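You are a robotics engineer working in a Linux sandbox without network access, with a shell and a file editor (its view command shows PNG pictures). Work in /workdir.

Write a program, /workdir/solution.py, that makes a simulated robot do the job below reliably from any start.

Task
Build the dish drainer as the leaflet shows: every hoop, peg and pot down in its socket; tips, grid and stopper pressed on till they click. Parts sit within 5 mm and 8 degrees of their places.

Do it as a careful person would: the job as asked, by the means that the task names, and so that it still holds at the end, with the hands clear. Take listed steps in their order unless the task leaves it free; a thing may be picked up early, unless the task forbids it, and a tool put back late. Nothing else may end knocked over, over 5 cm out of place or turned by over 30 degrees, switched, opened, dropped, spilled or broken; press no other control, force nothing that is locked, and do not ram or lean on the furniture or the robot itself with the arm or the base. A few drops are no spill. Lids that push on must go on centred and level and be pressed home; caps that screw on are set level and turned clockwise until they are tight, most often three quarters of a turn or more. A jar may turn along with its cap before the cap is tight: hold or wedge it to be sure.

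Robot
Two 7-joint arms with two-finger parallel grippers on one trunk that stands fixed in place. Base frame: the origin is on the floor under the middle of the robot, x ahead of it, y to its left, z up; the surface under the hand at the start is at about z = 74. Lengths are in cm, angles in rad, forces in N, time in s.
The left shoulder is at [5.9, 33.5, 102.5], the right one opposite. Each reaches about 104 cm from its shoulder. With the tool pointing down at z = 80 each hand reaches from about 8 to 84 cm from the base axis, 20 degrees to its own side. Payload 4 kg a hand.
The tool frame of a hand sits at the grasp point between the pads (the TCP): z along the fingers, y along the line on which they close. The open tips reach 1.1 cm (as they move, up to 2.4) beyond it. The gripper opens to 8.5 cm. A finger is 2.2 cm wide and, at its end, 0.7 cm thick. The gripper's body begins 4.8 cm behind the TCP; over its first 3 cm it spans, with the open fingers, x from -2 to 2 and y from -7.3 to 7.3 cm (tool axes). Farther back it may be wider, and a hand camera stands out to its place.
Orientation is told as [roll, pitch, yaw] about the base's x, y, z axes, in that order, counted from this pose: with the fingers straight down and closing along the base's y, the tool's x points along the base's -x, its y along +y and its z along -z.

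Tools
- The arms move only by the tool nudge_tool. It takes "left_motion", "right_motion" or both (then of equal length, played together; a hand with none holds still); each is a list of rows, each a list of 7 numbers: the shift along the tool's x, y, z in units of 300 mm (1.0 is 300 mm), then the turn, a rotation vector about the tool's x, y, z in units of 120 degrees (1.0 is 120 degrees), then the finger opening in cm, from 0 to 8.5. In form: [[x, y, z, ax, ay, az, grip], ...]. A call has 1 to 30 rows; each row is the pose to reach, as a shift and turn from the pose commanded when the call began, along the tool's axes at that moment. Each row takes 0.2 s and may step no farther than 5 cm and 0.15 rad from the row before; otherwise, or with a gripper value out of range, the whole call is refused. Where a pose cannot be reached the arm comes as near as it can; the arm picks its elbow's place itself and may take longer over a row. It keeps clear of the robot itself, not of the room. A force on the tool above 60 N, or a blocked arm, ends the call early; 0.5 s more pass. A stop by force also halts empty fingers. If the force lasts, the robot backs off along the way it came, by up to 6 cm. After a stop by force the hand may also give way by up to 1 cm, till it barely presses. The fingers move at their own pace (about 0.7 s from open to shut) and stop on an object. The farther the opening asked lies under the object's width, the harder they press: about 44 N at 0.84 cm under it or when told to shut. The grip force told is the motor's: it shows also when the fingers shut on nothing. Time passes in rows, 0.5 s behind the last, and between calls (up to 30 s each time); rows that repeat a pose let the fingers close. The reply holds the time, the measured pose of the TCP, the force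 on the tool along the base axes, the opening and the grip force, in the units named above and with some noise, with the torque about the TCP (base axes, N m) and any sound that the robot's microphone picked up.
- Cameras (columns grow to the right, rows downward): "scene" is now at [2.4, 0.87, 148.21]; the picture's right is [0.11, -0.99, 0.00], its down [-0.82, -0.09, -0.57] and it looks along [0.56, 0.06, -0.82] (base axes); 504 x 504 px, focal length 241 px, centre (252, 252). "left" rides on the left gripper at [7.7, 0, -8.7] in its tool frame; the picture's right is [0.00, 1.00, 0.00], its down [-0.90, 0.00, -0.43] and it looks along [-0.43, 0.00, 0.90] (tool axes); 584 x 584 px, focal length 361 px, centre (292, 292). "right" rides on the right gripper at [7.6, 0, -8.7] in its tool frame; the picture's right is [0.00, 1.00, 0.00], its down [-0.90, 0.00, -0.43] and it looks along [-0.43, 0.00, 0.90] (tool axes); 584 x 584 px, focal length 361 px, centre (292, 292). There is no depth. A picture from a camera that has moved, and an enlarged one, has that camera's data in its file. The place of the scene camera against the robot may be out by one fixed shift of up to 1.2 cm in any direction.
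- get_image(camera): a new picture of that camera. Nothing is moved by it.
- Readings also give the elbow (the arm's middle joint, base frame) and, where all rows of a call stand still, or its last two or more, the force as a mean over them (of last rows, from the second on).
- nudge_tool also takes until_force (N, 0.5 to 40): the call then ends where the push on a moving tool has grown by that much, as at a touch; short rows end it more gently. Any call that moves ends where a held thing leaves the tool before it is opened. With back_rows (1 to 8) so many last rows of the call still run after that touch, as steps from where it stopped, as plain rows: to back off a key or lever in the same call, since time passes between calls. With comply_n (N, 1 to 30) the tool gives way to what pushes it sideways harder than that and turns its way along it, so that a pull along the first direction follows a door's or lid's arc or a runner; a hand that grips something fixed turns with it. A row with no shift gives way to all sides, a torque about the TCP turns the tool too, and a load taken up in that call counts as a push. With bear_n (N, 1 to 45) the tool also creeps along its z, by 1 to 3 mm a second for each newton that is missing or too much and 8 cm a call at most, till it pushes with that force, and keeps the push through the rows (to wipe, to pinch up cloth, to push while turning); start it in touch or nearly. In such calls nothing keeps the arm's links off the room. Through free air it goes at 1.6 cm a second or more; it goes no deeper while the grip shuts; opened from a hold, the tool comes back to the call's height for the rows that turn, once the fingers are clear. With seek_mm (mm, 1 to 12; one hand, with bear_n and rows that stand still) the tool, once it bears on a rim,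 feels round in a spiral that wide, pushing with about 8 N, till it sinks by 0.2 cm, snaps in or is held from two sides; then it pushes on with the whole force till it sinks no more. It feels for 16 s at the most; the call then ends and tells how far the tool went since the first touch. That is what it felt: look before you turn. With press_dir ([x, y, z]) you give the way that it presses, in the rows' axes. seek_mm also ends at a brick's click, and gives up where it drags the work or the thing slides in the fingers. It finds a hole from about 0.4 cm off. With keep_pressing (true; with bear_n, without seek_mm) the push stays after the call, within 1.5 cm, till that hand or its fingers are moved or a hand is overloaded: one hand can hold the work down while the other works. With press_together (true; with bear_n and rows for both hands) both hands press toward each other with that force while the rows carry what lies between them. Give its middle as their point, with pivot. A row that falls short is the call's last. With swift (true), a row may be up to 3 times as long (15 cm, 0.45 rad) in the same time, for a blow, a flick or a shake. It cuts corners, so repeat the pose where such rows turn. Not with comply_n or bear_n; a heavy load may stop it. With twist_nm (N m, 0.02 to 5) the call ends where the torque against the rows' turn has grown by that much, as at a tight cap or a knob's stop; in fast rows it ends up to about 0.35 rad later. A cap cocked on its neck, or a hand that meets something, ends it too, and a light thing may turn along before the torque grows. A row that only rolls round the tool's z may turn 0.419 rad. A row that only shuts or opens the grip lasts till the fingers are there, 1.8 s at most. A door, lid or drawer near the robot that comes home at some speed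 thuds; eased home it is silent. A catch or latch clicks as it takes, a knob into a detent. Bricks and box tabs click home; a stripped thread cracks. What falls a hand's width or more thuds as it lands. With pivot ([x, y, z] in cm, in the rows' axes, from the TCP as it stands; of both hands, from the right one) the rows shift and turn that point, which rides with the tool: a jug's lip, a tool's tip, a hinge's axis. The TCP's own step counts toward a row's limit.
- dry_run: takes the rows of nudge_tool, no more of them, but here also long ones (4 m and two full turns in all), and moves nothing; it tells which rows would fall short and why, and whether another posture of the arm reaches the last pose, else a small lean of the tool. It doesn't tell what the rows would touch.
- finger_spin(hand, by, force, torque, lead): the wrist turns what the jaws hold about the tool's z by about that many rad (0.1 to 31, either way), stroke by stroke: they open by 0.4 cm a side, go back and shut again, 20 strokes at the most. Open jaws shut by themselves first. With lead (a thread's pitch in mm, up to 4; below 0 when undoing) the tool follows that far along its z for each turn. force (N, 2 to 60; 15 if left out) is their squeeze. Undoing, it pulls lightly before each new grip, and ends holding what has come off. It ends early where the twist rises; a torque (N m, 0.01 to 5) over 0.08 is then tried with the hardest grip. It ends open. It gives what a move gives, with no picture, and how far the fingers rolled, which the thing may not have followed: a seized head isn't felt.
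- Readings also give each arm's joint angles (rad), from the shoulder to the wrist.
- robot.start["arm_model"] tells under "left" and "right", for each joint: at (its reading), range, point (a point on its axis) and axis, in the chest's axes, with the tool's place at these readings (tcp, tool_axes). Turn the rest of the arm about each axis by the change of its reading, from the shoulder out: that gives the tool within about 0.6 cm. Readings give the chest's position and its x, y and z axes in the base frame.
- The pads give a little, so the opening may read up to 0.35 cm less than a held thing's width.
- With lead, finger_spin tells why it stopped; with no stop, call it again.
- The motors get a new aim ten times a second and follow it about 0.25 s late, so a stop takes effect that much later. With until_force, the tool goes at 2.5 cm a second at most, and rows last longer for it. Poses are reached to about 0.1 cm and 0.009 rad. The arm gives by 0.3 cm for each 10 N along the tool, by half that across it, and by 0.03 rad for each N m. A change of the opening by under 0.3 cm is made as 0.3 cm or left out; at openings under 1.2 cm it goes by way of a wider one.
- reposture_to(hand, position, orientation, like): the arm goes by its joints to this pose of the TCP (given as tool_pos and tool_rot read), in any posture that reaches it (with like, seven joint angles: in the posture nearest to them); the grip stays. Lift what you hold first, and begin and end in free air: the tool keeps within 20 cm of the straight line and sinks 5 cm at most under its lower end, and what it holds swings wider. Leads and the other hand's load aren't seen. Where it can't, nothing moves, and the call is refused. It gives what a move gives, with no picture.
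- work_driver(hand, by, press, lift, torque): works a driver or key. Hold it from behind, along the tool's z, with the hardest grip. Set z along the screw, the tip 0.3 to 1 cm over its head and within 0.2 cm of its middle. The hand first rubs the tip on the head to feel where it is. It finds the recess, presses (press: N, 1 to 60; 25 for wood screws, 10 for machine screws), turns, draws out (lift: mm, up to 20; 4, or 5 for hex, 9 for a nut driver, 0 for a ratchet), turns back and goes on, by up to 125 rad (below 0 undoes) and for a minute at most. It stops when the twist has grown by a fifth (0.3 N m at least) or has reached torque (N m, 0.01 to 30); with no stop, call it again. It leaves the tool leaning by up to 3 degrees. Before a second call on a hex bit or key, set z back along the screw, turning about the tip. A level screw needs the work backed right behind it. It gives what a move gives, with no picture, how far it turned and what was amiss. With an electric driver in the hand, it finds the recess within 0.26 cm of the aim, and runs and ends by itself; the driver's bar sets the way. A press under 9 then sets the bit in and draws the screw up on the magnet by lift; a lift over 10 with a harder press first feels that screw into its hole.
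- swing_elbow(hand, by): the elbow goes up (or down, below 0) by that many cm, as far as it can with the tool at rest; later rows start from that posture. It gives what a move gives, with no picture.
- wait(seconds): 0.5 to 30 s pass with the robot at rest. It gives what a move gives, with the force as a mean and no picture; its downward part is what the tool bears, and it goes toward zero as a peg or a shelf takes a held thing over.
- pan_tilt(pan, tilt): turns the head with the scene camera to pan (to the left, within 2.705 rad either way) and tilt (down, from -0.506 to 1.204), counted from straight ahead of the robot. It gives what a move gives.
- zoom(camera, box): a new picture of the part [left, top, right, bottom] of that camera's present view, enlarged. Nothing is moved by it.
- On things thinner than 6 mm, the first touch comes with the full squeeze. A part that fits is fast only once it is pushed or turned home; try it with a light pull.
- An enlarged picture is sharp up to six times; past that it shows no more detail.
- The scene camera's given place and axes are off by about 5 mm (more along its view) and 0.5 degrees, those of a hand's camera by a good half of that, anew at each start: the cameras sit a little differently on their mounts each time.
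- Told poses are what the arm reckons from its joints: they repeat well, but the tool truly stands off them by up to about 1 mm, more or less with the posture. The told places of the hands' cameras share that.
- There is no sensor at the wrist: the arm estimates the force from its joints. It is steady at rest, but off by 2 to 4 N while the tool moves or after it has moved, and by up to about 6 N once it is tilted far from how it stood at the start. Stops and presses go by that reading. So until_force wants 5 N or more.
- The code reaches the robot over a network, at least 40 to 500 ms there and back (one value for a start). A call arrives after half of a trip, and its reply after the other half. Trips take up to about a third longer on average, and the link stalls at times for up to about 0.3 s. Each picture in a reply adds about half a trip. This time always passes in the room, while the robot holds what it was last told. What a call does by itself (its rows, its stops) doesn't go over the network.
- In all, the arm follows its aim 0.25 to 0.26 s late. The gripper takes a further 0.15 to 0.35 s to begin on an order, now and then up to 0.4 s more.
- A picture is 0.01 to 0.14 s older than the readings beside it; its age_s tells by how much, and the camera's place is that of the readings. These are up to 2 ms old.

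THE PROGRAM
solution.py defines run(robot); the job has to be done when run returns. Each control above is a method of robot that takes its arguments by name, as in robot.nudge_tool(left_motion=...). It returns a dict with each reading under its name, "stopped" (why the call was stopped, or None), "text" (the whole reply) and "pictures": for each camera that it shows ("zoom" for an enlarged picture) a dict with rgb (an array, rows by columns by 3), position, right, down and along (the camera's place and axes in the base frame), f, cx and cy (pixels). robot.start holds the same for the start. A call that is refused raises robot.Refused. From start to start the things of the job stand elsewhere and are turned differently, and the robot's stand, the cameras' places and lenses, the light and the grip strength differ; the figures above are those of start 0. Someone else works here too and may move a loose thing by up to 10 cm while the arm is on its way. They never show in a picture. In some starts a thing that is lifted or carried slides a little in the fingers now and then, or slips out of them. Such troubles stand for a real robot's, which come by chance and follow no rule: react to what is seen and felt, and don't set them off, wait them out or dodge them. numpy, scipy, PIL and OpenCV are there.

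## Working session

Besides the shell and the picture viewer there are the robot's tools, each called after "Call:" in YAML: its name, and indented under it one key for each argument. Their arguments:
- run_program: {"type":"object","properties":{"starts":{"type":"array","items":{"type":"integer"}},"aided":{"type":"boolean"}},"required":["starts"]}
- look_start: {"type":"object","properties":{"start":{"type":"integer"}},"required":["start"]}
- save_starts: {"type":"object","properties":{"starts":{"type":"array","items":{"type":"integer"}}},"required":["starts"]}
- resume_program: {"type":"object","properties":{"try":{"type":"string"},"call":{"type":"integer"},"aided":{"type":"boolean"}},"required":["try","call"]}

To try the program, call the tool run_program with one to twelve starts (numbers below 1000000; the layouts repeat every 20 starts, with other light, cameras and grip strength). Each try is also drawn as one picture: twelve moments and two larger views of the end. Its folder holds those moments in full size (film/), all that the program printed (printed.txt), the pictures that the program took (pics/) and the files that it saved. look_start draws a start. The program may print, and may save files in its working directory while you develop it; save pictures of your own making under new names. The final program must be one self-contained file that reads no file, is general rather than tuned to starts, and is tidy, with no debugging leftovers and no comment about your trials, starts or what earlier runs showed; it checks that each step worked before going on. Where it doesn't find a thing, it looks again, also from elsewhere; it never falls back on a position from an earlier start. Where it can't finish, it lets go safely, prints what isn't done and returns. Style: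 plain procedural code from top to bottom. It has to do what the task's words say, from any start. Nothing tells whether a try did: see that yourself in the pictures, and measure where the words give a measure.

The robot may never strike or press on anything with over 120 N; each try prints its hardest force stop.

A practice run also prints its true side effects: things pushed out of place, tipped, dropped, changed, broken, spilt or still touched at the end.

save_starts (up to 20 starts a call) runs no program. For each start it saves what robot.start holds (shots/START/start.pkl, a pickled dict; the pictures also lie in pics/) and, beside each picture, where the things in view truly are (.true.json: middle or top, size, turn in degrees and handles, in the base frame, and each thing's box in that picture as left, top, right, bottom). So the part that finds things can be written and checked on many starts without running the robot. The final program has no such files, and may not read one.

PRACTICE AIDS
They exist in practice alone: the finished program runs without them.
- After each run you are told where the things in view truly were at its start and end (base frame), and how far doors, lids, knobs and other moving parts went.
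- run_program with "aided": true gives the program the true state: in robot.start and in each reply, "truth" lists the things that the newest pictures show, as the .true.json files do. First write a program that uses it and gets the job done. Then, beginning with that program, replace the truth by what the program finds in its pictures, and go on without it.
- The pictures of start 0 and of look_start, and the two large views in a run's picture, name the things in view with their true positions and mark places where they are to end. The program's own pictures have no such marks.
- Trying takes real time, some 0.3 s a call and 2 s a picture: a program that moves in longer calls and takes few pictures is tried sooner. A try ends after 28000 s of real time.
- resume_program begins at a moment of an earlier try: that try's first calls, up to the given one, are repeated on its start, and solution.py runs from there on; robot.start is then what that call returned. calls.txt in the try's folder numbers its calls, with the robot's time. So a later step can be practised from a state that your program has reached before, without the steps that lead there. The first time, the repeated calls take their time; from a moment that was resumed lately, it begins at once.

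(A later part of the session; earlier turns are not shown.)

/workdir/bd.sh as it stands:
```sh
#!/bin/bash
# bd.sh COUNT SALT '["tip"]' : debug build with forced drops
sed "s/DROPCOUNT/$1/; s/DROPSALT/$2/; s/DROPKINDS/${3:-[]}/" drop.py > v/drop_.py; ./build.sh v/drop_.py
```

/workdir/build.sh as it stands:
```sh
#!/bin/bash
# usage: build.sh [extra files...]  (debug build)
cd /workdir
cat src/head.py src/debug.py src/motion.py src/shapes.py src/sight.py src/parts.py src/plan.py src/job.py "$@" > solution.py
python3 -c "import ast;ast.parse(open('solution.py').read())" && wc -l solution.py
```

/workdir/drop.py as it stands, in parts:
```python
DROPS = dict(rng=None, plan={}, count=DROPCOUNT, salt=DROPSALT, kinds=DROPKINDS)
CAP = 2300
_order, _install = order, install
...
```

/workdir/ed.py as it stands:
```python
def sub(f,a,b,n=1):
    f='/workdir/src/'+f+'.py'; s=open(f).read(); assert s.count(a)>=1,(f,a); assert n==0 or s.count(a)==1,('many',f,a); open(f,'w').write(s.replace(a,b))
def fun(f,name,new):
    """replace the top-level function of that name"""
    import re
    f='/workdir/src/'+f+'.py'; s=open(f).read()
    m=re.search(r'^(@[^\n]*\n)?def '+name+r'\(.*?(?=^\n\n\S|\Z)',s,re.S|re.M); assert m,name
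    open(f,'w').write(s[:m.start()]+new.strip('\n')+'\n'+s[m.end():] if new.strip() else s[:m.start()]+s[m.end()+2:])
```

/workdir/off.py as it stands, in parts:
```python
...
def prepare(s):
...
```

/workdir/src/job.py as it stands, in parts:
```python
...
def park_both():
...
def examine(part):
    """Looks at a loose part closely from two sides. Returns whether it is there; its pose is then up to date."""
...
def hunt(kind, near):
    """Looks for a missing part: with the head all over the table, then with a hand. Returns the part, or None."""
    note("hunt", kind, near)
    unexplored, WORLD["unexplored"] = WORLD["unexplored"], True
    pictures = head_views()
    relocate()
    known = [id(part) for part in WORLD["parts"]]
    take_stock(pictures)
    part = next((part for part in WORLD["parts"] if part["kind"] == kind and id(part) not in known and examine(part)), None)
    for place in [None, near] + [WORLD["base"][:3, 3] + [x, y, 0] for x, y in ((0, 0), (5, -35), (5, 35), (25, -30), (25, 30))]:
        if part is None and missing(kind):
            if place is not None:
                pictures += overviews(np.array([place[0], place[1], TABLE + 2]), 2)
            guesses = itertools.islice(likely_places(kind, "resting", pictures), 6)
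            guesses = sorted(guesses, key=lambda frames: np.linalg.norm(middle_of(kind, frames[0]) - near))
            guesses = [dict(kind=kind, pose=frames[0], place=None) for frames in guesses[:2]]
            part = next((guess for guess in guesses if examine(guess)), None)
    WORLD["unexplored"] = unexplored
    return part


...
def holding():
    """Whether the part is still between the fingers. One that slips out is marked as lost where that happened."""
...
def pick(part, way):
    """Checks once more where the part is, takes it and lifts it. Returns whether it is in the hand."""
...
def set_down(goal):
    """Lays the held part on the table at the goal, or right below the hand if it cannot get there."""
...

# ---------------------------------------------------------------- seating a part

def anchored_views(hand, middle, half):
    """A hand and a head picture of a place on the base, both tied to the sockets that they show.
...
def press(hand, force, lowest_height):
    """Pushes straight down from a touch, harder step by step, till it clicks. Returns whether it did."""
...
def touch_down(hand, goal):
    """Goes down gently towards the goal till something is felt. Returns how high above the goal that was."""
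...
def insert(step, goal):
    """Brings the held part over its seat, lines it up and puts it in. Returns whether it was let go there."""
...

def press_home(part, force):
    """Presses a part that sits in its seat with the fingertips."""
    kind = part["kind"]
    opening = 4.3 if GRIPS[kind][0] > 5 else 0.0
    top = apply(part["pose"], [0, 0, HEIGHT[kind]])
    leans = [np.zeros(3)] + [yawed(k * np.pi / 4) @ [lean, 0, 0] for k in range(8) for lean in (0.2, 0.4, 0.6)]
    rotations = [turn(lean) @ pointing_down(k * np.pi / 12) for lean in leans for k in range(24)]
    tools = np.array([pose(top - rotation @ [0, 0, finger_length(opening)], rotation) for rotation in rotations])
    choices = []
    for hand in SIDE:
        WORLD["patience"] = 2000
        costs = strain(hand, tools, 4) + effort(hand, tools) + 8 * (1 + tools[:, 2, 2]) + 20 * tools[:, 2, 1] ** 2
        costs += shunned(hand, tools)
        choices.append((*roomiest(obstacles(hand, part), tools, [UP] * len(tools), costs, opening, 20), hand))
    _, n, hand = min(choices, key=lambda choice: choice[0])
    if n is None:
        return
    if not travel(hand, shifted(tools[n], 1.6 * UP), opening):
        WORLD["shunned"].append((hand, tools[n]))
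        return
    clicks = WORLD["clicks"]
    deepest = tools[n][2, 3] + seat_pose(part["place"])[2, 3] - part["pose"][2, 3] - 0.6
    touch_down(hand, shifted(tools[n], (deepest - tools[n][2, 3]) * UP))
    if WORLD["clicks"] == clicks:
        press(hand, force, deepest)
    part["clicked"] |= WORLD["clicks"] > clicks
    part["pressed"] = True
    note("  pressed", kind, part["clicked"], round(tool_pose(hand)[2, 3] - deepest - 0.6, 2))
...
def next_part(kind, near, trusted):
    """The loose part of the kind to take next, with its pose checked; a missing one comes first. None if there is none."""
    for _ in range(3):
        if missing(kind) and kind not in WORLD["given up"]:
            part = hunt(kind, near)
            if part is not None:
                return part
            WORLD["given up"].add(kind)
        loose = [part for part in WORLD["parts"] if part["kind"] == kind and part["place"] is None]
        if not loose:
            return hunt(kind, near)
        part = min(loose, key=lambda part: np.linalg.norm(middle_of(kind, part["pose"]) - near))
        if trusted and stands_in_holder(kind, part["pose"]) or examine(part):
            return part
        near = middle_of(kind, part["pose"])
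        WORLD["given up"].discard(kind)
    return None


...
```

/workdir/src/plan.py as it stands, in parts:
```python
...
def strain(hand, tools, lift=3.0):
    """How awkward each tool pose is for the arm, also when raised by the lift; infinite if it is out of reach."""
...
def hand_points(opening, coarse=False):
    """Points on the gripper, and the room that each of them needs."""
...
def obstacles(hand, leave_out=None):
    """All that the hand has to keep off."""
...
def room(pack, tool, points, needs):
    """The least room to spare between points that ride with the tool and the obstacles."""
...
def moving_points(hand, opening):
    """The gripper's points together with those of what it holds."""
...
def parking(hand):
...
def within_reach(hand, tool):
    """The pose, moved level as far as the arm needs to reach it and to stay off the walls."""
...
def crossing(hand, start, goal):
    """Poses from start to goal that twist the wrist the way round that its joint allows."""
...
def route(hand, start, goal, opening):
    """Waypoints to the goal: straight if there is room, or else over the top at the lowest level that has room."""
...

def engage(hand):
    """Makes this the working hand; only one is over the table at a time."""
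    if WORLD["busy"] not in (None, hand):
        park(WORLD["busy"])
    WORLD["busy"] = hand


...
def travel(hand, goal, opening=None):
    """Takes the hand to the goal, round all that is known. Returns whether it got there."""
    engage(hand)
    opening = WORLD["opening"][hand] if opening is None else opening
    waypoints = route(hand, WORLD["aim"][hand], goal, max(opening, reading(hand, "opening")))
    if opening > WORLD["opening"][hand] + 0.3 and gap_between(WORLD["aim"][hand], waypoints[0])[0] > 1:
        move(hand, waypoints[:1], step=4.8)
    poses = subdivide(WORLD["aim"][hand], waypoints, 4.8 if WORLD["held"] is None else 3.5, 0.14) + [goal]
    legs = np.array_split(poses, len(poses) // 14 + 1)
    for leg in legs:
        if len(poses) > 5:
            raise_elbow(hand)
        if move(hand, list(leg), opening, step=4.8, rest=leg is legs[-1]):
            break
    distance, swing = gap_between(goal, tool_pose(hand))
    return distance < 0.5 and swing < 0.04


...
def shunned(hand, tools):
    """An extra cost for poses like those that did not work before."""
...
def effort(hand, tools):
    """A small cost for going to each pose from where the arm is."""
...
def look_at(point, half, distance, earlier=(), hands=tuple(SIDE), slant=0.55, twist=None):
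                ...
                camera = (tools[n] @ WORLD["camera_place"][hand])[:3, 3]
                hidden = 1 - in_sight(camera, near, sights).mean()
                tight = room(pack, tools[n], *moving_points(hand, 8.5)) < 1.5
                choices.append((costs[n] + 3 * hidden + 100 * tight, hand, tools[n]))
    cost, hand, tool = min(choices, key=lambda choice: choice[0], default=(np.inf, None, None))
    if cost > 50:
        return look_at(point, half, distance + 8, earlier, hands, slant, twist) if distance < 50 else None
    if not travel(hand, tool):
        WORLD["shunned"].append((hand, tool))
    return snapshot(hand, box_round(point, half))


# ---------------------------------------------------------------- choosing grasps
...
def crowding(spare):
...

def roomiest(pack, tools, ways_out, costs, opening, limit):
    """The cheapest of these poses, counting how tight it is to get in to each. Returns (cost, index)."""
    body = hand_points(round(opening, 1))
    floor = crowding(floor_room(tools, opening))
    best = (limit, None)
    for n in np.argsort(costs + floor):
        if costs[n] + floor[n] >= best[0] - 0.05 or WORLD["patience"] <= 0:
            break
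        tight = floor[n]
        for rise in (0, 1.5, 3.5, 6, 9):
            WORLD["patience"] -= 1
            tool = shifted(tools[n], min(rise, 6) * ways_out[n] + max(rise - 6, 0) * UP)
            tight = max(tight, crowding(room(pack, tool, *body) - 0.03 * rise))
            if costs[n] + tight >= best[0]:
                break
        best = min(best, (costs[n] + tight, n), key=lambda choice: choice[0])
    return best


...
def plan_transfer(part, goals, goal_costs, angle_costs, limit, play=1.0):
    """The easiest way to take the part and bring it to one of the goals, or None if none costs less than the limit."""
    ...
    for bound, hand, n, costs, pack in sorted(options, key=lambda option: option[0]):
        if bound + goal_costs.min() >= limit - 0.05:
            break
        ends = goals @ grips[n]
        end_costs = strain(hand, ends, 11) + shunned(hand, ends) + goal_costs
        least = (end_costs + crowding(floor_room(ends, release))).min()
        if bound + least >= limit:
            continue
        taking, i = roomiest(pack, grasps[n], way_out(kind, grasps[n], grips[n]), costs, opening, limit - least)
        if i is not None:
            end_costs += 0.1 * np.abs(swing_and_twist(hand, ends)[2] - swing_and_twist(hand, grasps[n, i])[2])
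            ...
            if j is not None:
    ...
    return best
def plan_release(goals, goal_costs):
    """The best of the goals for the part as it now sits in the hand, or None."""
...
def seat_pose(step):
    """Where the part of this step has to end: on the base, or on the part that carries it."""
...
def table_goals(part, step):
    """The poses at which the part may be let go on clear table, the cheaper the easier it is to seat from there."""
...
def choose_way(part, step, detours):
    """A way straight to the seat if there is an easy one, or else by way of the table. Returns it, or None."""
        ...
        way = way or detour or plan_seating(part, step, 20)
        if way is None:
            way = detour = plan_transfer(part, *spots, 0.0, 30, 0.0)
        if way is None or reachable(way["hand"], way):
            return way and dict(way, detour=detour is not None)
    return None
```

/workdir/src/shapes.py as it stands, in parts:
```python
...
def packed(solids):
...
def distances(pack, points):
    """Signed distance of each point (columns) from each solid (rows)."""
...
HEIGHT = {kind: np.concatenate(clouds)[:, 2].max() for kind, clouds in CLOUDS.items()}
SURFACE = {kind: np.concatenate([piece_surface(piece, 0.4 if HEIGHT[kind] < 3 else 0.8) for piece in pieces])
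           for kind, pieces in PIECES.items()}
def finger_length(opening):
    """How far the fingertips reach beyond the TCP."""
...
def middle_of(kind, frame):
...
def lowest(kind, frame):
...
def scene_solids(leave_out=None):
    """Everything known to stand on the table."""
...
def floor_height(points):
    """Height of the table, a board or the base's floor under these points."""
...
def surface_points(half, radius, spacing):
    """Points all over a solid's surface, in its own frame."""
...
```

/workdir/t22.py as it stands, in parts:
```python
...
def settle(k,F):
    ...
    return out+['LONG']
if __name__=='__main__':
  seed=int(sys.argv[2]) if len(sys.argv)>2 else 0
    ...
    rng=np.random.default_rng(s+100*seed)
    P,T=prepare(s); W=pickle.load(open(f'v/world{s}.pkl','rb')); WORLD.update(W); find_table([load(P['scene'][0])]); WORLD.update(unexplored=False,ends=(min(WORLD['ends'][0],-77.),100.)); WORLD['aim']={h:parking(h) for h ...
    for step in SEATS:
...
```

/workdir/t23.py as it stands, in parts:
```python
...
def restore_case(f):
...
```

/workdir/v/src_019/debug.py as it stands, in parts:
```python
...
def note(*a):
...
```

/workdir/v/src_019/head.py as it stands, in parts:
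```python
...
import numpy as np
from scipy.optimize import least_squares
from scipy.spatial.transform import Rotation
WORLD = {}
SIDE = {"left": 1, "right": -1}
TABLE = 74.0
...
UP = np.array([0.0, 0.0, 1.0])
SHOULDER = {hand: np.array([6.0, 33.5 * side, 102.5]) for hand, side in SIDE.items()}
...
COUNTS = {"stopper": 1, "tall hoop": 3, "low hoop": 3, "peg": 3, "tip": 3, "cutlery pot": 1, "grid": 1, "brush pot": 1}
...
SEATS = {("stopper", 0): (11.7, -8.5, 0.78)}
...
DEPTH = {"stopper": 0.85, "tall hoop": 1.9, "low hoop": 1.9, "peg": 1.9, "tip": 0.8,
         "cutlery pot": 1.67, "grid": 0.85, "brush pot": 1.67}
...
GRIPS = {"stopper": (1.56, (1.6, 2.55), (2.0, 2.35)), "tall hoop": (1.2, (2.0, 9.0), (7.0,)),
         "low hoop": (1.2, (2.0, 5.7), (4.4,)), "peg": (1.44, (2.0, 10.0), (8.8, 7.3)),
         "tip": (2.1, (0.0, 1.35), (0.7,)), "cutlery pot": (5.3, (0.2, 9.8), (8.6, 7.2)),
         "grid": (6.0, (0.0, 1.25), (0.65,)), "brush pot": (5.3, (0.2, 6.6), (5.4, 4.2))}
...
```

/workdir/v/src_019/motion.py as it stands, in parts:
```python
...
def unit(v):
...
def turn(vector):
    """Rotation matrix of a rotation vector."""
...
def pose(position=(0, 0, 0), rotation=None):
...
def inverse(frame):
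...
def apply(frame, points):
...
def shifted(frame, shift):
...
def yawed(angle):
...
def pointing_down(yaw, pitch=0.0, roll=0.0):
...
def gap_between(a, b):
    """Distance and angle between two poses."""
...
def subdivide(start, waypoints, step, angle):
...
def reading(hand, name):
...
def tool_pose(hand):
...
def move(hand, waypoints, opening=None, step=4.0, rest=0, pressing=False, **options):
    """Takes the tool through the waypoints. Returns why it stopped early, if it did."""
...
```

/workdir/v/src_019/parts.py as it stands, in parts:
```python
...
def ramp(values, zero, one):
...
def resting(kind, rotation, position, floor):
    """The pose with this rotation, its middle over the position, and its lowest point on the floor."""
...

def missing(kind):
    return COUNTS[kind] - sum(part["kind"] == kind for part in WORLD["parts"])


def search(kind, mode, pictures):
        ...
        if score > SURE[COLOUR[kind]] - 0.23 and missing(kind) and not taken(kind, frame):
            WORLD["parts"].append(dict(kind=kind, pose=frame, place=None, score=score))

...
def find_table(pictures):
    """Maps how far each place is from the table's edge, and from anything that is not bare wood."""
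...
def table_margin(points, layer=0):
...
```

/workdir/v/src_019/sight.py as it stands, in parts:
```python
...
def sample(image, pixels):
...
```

```bash
cd /workdir && cat > /tmp/e.py <<'EOF'
from ed import *
sub('plan','''def engage(hand):''','''def map_pixels(points):
    return 2 * (np.asarray(points)[..., 1::-1] + [110, 0])


def skyline(leave_out):
    """A map of the height of all that stands on the table, two pixels to the centimetre."""
    points = np.concatenate([apply(frame, surface_points(half, radius, 0.45))
                             for frame, half, radius in scene_solids(leave_out) if half[0] < 100])
    heights = np.full((220, 440), TABLE, np.float32)
    columns, rows = np.clip(map_pixels(points), 0, [439, 219]).astype(int).T
    np.maximum.at(heights, (rows, columns), points[:, 2])
    return heights


def low_route(hand, start, goal, opening):
    """Waypoints that carry the held part low, round tall things and away from the table's edge. Or None."""
    part, body = WORLD["held"]["part"], moving_points(hand, opening)
    ceiling = cv2.dilate(skyline(part), cv2.getStructuringElement(cv2.MORPH_ELLIPSE, (9, 9)))
    ceiling = np.maximum(ceiling + 2.0, TABLE + 3.0)
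    straight = np.array([start] + subdivide(start, crossing(hand, start, goal), 2.0, 0.14))
    points = body[0] @ straight[:, :3, :3].transpose(0, 2, 1) + straight[:, None, :3, 3]
    load = points[:, -len(SURFACE[part["kind"]]):]
    across, share = unit(np.cross(UP, (goal - start)[:3, 3])), np.linspace(0, 1, len(straight))
    widest = max(abs(start[1, 3]), abs(goal[1, 3]), 45) + 3
    options = []
    for bow, peak in itertools.product(np.linspace(-0.4, 0.4, 7) * gap_between(start, goal)[0], (0.35, 0.5, 0.65)):
        shifts = np.outer(bow * np.sin(np.interp(share, [0, peak, 1], [0, np.pi / 2, np.pi])), across)
        levels = straight[:, 2, 3] + (sample(ceiling, map_pixels(points + shifts[:, None])) - points[..., 2]).max(1)
        levels = np.maximum(levels, start[2, 3] - 3 * share * len(share))
        levels = np.maximum(levels, goal[2, 3] - 3 * share[::-1] * len(share))
        shifts[:, 2] = maximum_filter1d(levels, 3) - straight[:, 2, 3]
        tools = straight.copy()
        tools[:, :3, 3] += shifts
        steps = np.linalg.norm(np.gradient(tools[:, :3, 3], axis=0), axis=1)
        harm = load[..., 2].min(1) + shifts[:, 2] - TABLE + 8 * ramp(table_margin(load.mean(1) + shifts), 12, 3)
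        effort_ = np.minimum(strain(hand, tools, 0), 30)
        if np.abs(tools[:, 1, 3]).max() < widest:
            options.append((steps @ (harm + effort_), [within_reach(hand, tool) for tool in tools]))
    pack = obstacles(hand, part)
    for _, tools in sorted(options, key=lambda option: option[0])[:3]:
        if min(room(pack, tool, *body) for tool in tools) > 1.0:
            return tools + [goal]
    return None


def engage(hand):''')
sub('head','from scipy.optimize','from scipy.ndimage import maximum_filter1d\nfrom scipy.optimize')
sub('plan','''    waypoints = route(hand, WORLD["aim"][hand], goal, max(opening, reading(hand, "opening")))
''','''    trip = (hand, WORLD["aim"][hand], goal, max(opening, reading(hand, "opening")))
    carrying = WORLD["held"] is not None and np.linalg.norm((goal - WORLD["aim"][hand])[:2, 3]) > 8
    waypoints = carrying and low_route(*trip) or route(*trip)
''')
EOF
python3 /tmp/e.py; ./build.sh; cat > t28.py <<'EOF'
"""low routes against the old ones, for every step"""
exec(open('t22.py').read().split("if __name__")[0])
ims=[];tot=[]
for s in eval(sys.argv[1]):
    P,T=prepare(s); W=pickle.load(open(f'v/world{s}.pkl','rb')); WORLD.update(W); find_table([load(P['scene'][0])]); WORLD.update(unexplored=False,ends=(min(WORLD['ends'][0],-77.),100.)); WORLD['aim']={h:parking(h) for h in SIDE}
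    im=cv2.resize(cv2.applyColorMap((np.sqrt(np.clip(skyline(None)-74,0,13)/13)*120).astype(np.uint8),cv2.COLORMAP_BONE),None,fx=2,fy=2); row=[]
    for step in SEATS:
        k=step[0]; near=seat_pose(step)[:3,3]; part=min((p for p in WORLD['parts'] if p['kind']==k and p['place'] is None),key=lambda p:np.linalg.norm(middle_of(k,p['pose'])-near))
        for det in range(4):
            w=choose_way(part,step,det)
            if w is None: break
            h=w['hand']; WORLD['held']=dict(hand=h,part=part,in_hand=inverse(w['hold'])); a=shifted(w['grasp'],3*UP); b=shifted(w['end'],(2.5 if w['detour'] else DEPTH[k]+1.5)*UP); op=GRIPS[k][0]
            t=time.time(); new=low_route(h,a,b,op) if np.linalg.norm((a-b)[:2,3])>8 else 0; dt=time.time()-t; old=route(h,a,b,op); r=[]
            for wp in (old,new or old):
                ps=subdivide(a,wp,1.,.14); z=np.array([lowest(k,p@WORLD['held']['in_hand']) for p in ps])-74; r+=[z.mean(),(z>7).sum(),len(subdivide(a,wp,3.5,.14)),min(room(obstacles(h,part),p,*moving_points(h,op)) for p in ps[3:-5:2] or ps)]
            for p,zz in zip(ps,z): cv2.circle(im,tuple((2*map_pixels(p[:3,3])).astype(int).tolist()),1,(0,int(255-min(zz,14)*18),int(min(zz,14)*18)),-1)
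            tot.append([list(COUNTS).index(k),*r,dt,new is None]); WORLD['held']=None
            if not w['detour']: break
            part['pose']=settle(k,w['goal'])
        part.update(place=step,pose=seat_pose(step))
    ims.append(im[60:360,160:720][::-1,::-1])
tot=np.array(tot,float)
for n,k in enumerate(COUNTS): x=tot[tot[:,0]==n]; print(k.ljust(12),len(x),'old z,high,rows',x[:,1:4].mean(0).round(1),'new',x[:,5:8].mean(0).round(1),'min room',x[:,[4,8]].min(0).round(2),'t %.1f'%x[:,9].max(),'none',int(x[:,10].sum()))
ims+=[ims[0]*0]*(len(ims)%2); cv2.imwrite('v/m.png',np.vstack([np.hstack(ims[i:i+2]) for i in range(0,len(ims),2)])[:900])
EOF
timeout 570 python3 t28.py '[0,1,2,5,6,18]'
```

```text
2198 solution.py
stopper      10 old z,high,rows [ 7.  33.8 18.5] new [ 4.3  6.3 24.4] min room [1.53 1.69] t 0.1 none 0
tall hoop    18 old z,high,rows [11.2 54.2 22.8] new [ 7.5 33.2 30.4] min room [1.55 1.67] t 0.1 none 0
low hoop     18 old z,high,rows [10.1 35.6 19. ] new [ 6.1 13.8 24. ] min room [1.27 1.67] t 0.1 none 0
peg          18 old z,high,rows [ 7.2 18.7 19.1] new [ 4.3  2.8 28.1] min room [1.07 1.67] t 0.1 none 0
tip          27 old z,high,rows [10.3 43.  21.6] new [ 5.8 18.  28.6] min room [1.84 1.54] t 0.2 none 0
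cutlery pot  10 old z,high,rows [ 9.  50.3 26.1] new [ 3.8  4.5 34. ] min room [1.61 1.7 ] t 0.2 none 0
grid         5 old z,high,rows [13.  62.2 21.2] new [ 5.9 20.4 36.2] min room [1.67 1.71] t 0.2 none 0
brush pot    6 old z,high,rows [ 8.5 23.3 13.7] new [ 6.3 13.7 17.2] min room [1.17 1.7 ] t 0.1 none 0
```

View /workdir/v/m.png

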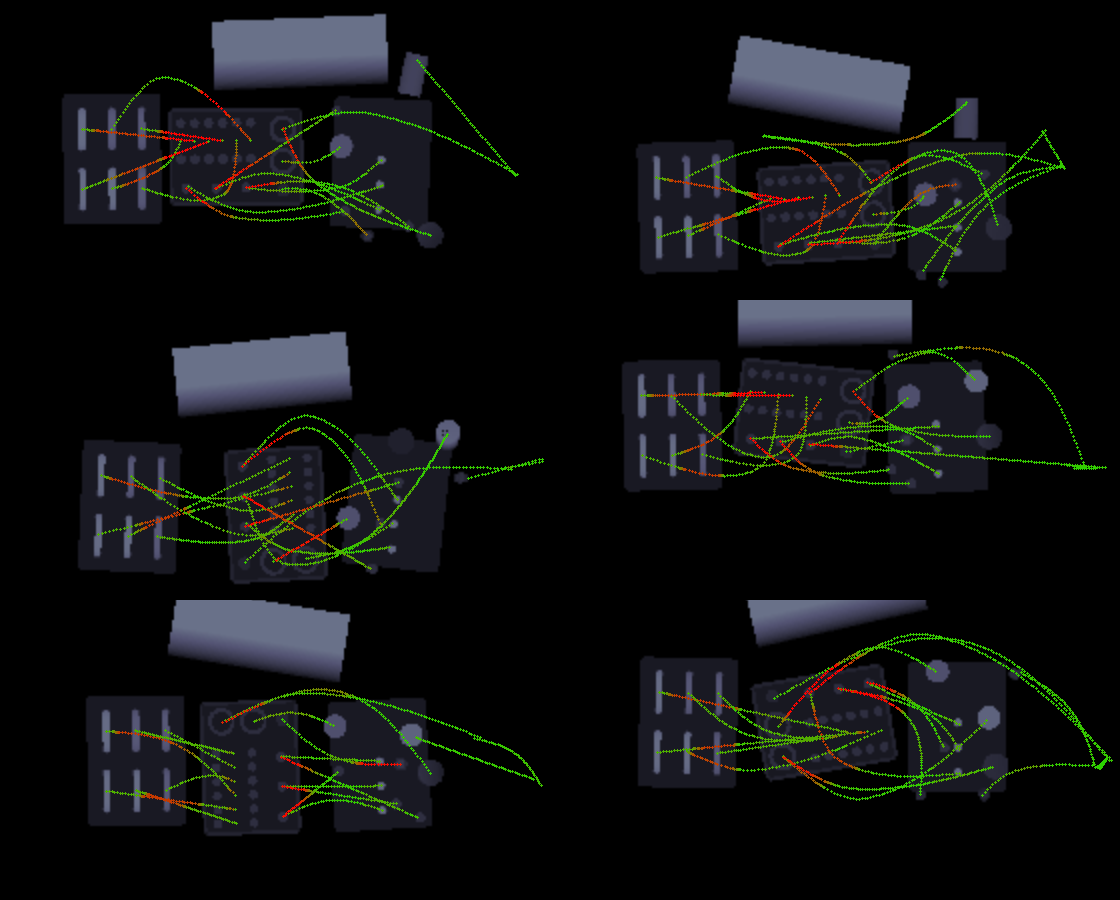

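```bash
cd /workdir && cat > /tmp/e.py <<'EOF'
from ed import *
sub('plan','''        harm = load[..., 2].min(1) + shifts[:, 2] - TABLE + 8 * ramp(table_margin(load.mean(1) + shifts), 12, 3)
        effort_ = np.minimum(strain(hand, tools, 0), 30)
        if np.abs(tools[:, 1, 3]).max() < widest:
            options.append((steps @ (harm + effort_), [within_reach(hand, tool) for tool in tools]))''','''        costs = load[..., 2].min(1) + shifts[:, 2] - TABLE + np.minimum(strain(hand, tools, 0), 30)
        costs += 20 * ramp(table_margin(load.mean(1) + shifts), 16, 3) ** 2
        if np.abs(tools[:, 1, 3]).max() < widest:
            options.append((steps @ costs, [within_reach(hand, tool) for tool in tools]))''')
sub('plan','''def roomiest(pack, tools, ways_out, costs, opening, limit):
    """The cheapest of these poses, counting how tight it is to get in to each. Returns (cost, index)."""
    body = hand_points(round(opening, 1))
''','''def roomiest(pack, tools, ways_out, costs, opening, limit, care=1.0):
    """The cheapest of these poses, counting how tight it is to get in to each. Returns (cost, index)."""
    points, needs = hand_points(round(opening, 1))
''')
sub('plan','''crowding(room(pack, tool, *body) - 0.03 * rise))''','''crowding(room(pack, tool, points, care * (needs + 0.03 * rise))))''')
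sub('plan','''costs, opening, limit - least)''','''costs, opening, limit - least, play)''')
sub('plan','''plan_transfer(part, *spots, 0.0, 30, 0.0)''','''plan_transfer(part, *spots, 0.0, 30, 0.2)''')
open('src/plan.py','a').write('''

def plan_touch(point, opening, part, onwards, patience):
    """The easiest way to put the fingertips at the point, with room to go on from there. Returns (hand, tool) or None."""
    leans = [np.zeros(3)] + [yawed(k * np.pi / 4) @ [lean, 0, 0] for k in range(8) for lean in (0.2, 0.4, 0.6, 0.85)]
    rotations = [turn(lean) @ pointing_down(k * np.pi / 12) for lean in leans for k in range(24)]
    tools = np.array([pose(point - rotation @ [0, 0, finger_length(opening)], rotation) for rotation in rotations])
    best, limit = None, 20
    for hand in SIDE:
        WORLD["patience"] = patience
        costs = strain(hand, tools, 4) + effort(hand, tools) + shunned(hand, tools)
        costs += 8 * (1 + tools[:, 2, 2]) + 20 * tools[:, 2, 1] ** 2
        limit, n = roomiest(obstacles(hand, part), tools, [onwards] * len(tools), costs, opening, limit)
        best = best if n is None else (hand, tools[n])
    return best


def plan_shove(part):
    """A stroke of the shut fingertips that pushes the part out into the open. Returns (hand, tool, stroke) or None."""
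    points = apply(part["pose"], SURFACE[part["kind"]])
    floor, top = points[:, 2].min(), points[:, 2].max()
    points = points[points[:, 2] > floor + 0.4]
    others, everything = packed(scene_solids(part)), packed(scene_solids())
    clutter = sum(cv2.GaussianBlur(np.sqrt(skyline(part) - TABLE), (0, 0), width) for width in (3, 9))

    def awkwardness(places):
        radius = min(np.linalg.norm((places.mean(0) - shoulder)[:2]) for shoulder in SHOULDER.values())
        return sample(clutter, map_pixels(places)).mean() + ramp(radius, 55, 85) + 3 * ramp(table_margin(places).min(), 8, 2)

    strokes = []
    for way in (yawed(k * np.pi / 8)[:, 0] for k in range(16)):
        free = next((n for n in range(7) if distances(others, points + (n + 1) * way).min() < -0.15), 7)
        starts = points[points[:, 2] < top - 0.3] - 1.6 * way
        starts = starts[distances(everything, starts + 0.95 * UP).min(0) > 0.95]
        if free > 1 and len(starts):
            off_line = np.abs((starts - points.mean(0)) @ np.cross(UP, way))
            start = starts[(off_line + 2 * starts[:, 2]).argmin()]
            strokes += [(awkwardness(points + length * way) + 0.03 * length, start, (length + 0.8) * way)
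                        for length in {min(free, 3), free}]
    for _, start, stroke in sorted(strokes, key=lambda option: option[0])[:12]:
        touch = plan_touch(start, 0.0, part, stroke / 6, 600)
        if touch is not None:
            return *touch, stroke
    return None
''')
fun('job','press_home','''def press_home(part, force):
    """Presses a part that sits in its seat with the fingertips."""
    kind = part["kind"]
    opening = 4.3 if GRIPS[kind][0] > 5 else 0.0
    touch = plan_touch(apply(part["pose"], [0, 0, HEIGHT[kind]]), opening, part, UP, 2000)
    if touch is None:
        return
    hand, tool = touch
    if not travel(hand, shifted(tool, 1.6 * UP), opening):
        WORLD["shunned"].append(touch)
        return
    clicks = WORLD["clicks"]
    deepest = tool[2, 3] + seat_pose(part["place"])[2, 3] - part["pose"][2, 3] - 0.6
    touch_down(hand, shifted(tool, (deepest - tool[2, 3]) * UP))
    if WORLD["clicks"] == clicks:
        press(hand, force, deepest)
    part["clicked"] |= WORLD["clicks"] > clicks
    note("  pressed", kind, part["clicked"], round(tool_pose(hand)[2, 3] - deepest - 0.6, 2))
    move(hand, [shifted(WORLD["aim"][hand], 2 * UP)], step=1.0)
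''')
sub('job','''# ---------------------------------------------------------------- seating a part
''','''def shove(part):
    """Pushes a part that cannot be taken where it lies out into the open."""
    plan = plan_shove(part)
    note("SHOVE", plan and (plan[0], plan[1][:3, 3], plan[2]))
    if plan is None:
        return
    hand, tool, stroke = plan
    if travel(hand, shifted(tool, 3 * UP), 0.0):
        move(hand, [tool], step=0.4, until_force=8)
        start = shifted(WORLD["aim"][hand], 0.1 * UP)
        move(hand, [start, shifted(start, stroke)], step=0.4, until_force=8)
        moved = (tool_pose(hand) - start)[:3, 3]
        part["pose"] = shifted(part["pose"], 0.8 * moved * [1, 1, 0])
        move(hand, [shifted(WORLD["aim"][hand], 4 * UP - 0.5 * unit(stroke))], step=1.5)
    WORLD["shunned"].append((hand, tool))


# ---------------------------------------------------------------- seating a part
''')
sub('job','''        part = min(loose, key=lambda part: np.linalg.norm(middle_of(kind, part["pose"]) - near))
''','''        part = min(loose, key=lambda part: (part["failures"] // 2, np.linalg.norm(middle_of(kind, part["pose"]) - near)))
''')
sub('job','''            if way is None:
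                park_both()
                WORLD["shunned"] = []
            elif pick(part, way):
                if way["detour"]:
                    set_down(way["goal"])
                    detours += 1
                elif not insert(step, way["goal"]) and holding():
                    set_down(plan_release(*table_goals(part, step)))
''','''            if way is None or not pick(part, way):
                part["failures"] += 1
                if way is None and WORLD["shunned"]:
                    park_both()
                    WORLD["shunned"] = []
                elif way is None or part["failures"] % 4 == 0 and "lost" not in part and examine(part):
                    shove(part)
            elif way["detour"]:
                set_down(way["goal"])
                detours += 1
            elif not insert(step, way["goal"]) and holding():
                set_down(plan_release(*table_goals(part, step)))
''')
sub('job','''dict(kind=kind, pose=frames[0], place=None)''','''new_part(kind, frames[0])''')
sub('parts','''WORLD["parts"].append(dict(kind=kind, pose=frame, place=None, score=score))''','''WORLD["parts"].append(new_part(kind, frame))''')
sub('parts','''def missing(kind):''','''def new_part(kind, frame):
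    return dict(kind=kind, pose=frame, place=None, clicked=False, failures=0)


def missing(kind):''')
sub('job','''    WORLD["shunned"].append((hand, tool))


# ---------------------------------------------------------------- seating''','''

# ---------------------------------------------------------------- seating''')
EOF
python3 /tmp/e.py; grep -n '"score"\|"pressed"\|"examined"' src/*.py | cut -c1-140; ./build.sh; cat > t29.py <<'EOF'
import glob
exec(open('t23.py').read().split("if __name__=='__main__':\n    ims")[0])
for f in sorted(glob.glob('v/noway_*.pkl')) if len(sys.argv)<2 else ['v/noway_%s_0.pkl'%n for n in sys.argv[1:]]:
    s,step,part=restore_case(f); t=time.time(); out=[]
    for _ in range(3):
        w=choose_way(part,step,0)
        if w: out.append('ok%.0f'%w['cost']); break
        t1=time.time(); p=plan_shove(part); out.append('none' if p is None else 'shove%s(%.0fs)'%(p[2][:2].round(),time.time()-t1))
        if p is None: break
        part['pose']=shifted(part['pose'],p[2]-.8*unit(p[2])); c=middle_of(part['kind'],part['pose']); part['pose']=resting(part['kind'],part['pose'][:3,:3],c,floor_height(apply(part['pose'],SURFACE[part['kind']])).max())
    print(f[8:-6],' '.join(out),'%.0fs'%(time.time()-t),flush=True)
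EOF
timeout 575 python3 t29.py r59_stopper 10_lowhoop1 12_tallhoop1 14_tallhoop2 15_grid0 16_lowhoop1 17_lowhoop2 19_tip0 2_tip2 3_tip0 9_lowhoop0 9_peg0 r48_tip r40_lowhoop 18_stopper0
```

```text
src/job.py:122:        note("examined", kind, [round(float(f[0]), 2) for f in fits], *(() if frame is None else (middle_of(kind, frame), rou
src/job.py:193:        WORLD["shunned"] += [(hand, way["grasp"])] * ("examined" in part)
2255 solution.py
r59_stopper shove[4. 1.](1s) ok7 1s
10_lowhoop1 none 8s
12_tallhoop1 ok7 8s
14_tallhoop2 ok5 10s
15_grid0 none 28s
16_lowhoop1 none 5s
17_lowhoop2 shove[3. 0.](3s) none 16s
19_tip0 ok17 7s
2_tip2 none 55s
3_tip0 ok10 4s
9_lowhoop0 ok8 2s
9_peg0 shove[4. 1.](1s) ok6 14s
r48_tip ok10 23s
r40_lowhoop none 2s
18_stopper0 shove[-3. -3.](0s) ok14 0s
```

```bash
cd /workdir && python3 - <<'EOF'
from ed import *
sub('job','''                if way is None and WORLD["shunned"]:
                    park_both()
                    WORLD["shunned"] = []
                elif way is None or part["failures"] % 4 == 0 and "lost" not in part and examine(part):
                    shove(part)
''','''                stuck = way is None and not WORLD["shunned"]
                if stuck or part["failures"] % 4 == 0 and "lost" not in part and examine(part):
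                    shove(part)
                elif way is None:
                    park_both()
                    WORLD["shunned"] = []
''')
EOF
./build.sh
(timeout 280 python3 mock.py 1 3 7 2>&1 | tail -5) ; grep -cE "^==" v/mock1.txt; grep -E "RESULT|END|LOST|SHOVE|way None" v/mock1.txt | cut -c1-150; cat sm.py
```

```text
2256 solution.py
DROPPED tall hoop [45.08 40.04 90.64]
DROPPED low hoop [48.76 29.66 83.54]
mock 1 sim 839 cpu 77 picks 24 seated 16
rss MB 232
40
LOST tall hoop [44.89 41.79 90.67]
LOST low hoop [41.06 23.62 83.58]
END 838.7 0 pictures
"""python3 sm.py RUNPREFIX : one compact summary per run"""
import glob,sys,re
for d in sorted(glob.glob(f'runs/{sys.argv[1]}*'),key=lambda d:int(d.split('start')[1])):
    L=open(d+'/log.txt').read().split('\n'); step=None; ev={}
    for l in L:
        if l.startswith('=='): step=re.sub(r"[(',) ]",'',l[3:l.index(')')]); step=step[:3]+step[-1]; ev.setdefault(step,[])
        e=None
        if l.startswith('LOST'): e='LOST'+re.sub(r'\.\d*','',l[l.index('['):]).replace('  ',' ')
        elif l.startswith('hunt'): e='h'
        elif l.startswith('missed'): e='MISS'
        elif l.startswith('way None'): e='NOWAY'
        elif l.startswith('way') and 'True' in l: e='det'
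        elif 'dry run' in l: e='dry'
        elif 'straighten' in l: e='STR'
        elif l.startswith('  pressed'): e='pr'+l.split()[-2][0]
        elif l.startswith('  inserted') : e='i'
        elif l.startswith('  clicked False') and step[:3] in ('sto','tip','gri'): e='noclick'
        elif l.startswith(' .') and ('blocked' in l or 'above' in l or 'over' in l.split(']')[-1]): e='STOP'
        elif l.startswith(' .') and 'heard' in l and 'snap' not in l: e='SND'
        elif l.startswith(('MOVED','BASE')): e=l[:40]
        if e: ev.setdefault(step,[]).append(e)
    pr=open(d+'/printed.txt').read().strip().replace('\n','; ')[-200:]
    print(d[5:],next((l for l in L if l.startswith('RESULT')),'-')[7:200].replace(' [] unclicked []',''),next((l for l in L if l.startswith('END')),'NOEND')[4:],pr)
    print('   ',' | '.join(f"{s}: {' '.join(e)}" for s,e in ev.items() if e!=['i']).replace('h h','hh').replace('h h','hh'))
```

```bash
cd /workdir && sed -i "s/        elif 'dry run' in l: e='dry'/        elif l.startswith('SHOVE'): e='SHOVE' + '?'*('None' in l)\n        elif 'dry run' in l: e='dry'/" sm.py && sed -i "s/^CAP = 2300/CAP = 1800/" drop.py && ./bd.sh 3 2 && free -m | head -2 && df -h . | tail -1 && du -sh runs
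```

```text
2283 solution.py
               total        used        free      shared  buff/cache   available
Mem:            3984         380        3294          13         567        3603
/dev/vda        252G   14G   69G  17% /
12G	runs
```

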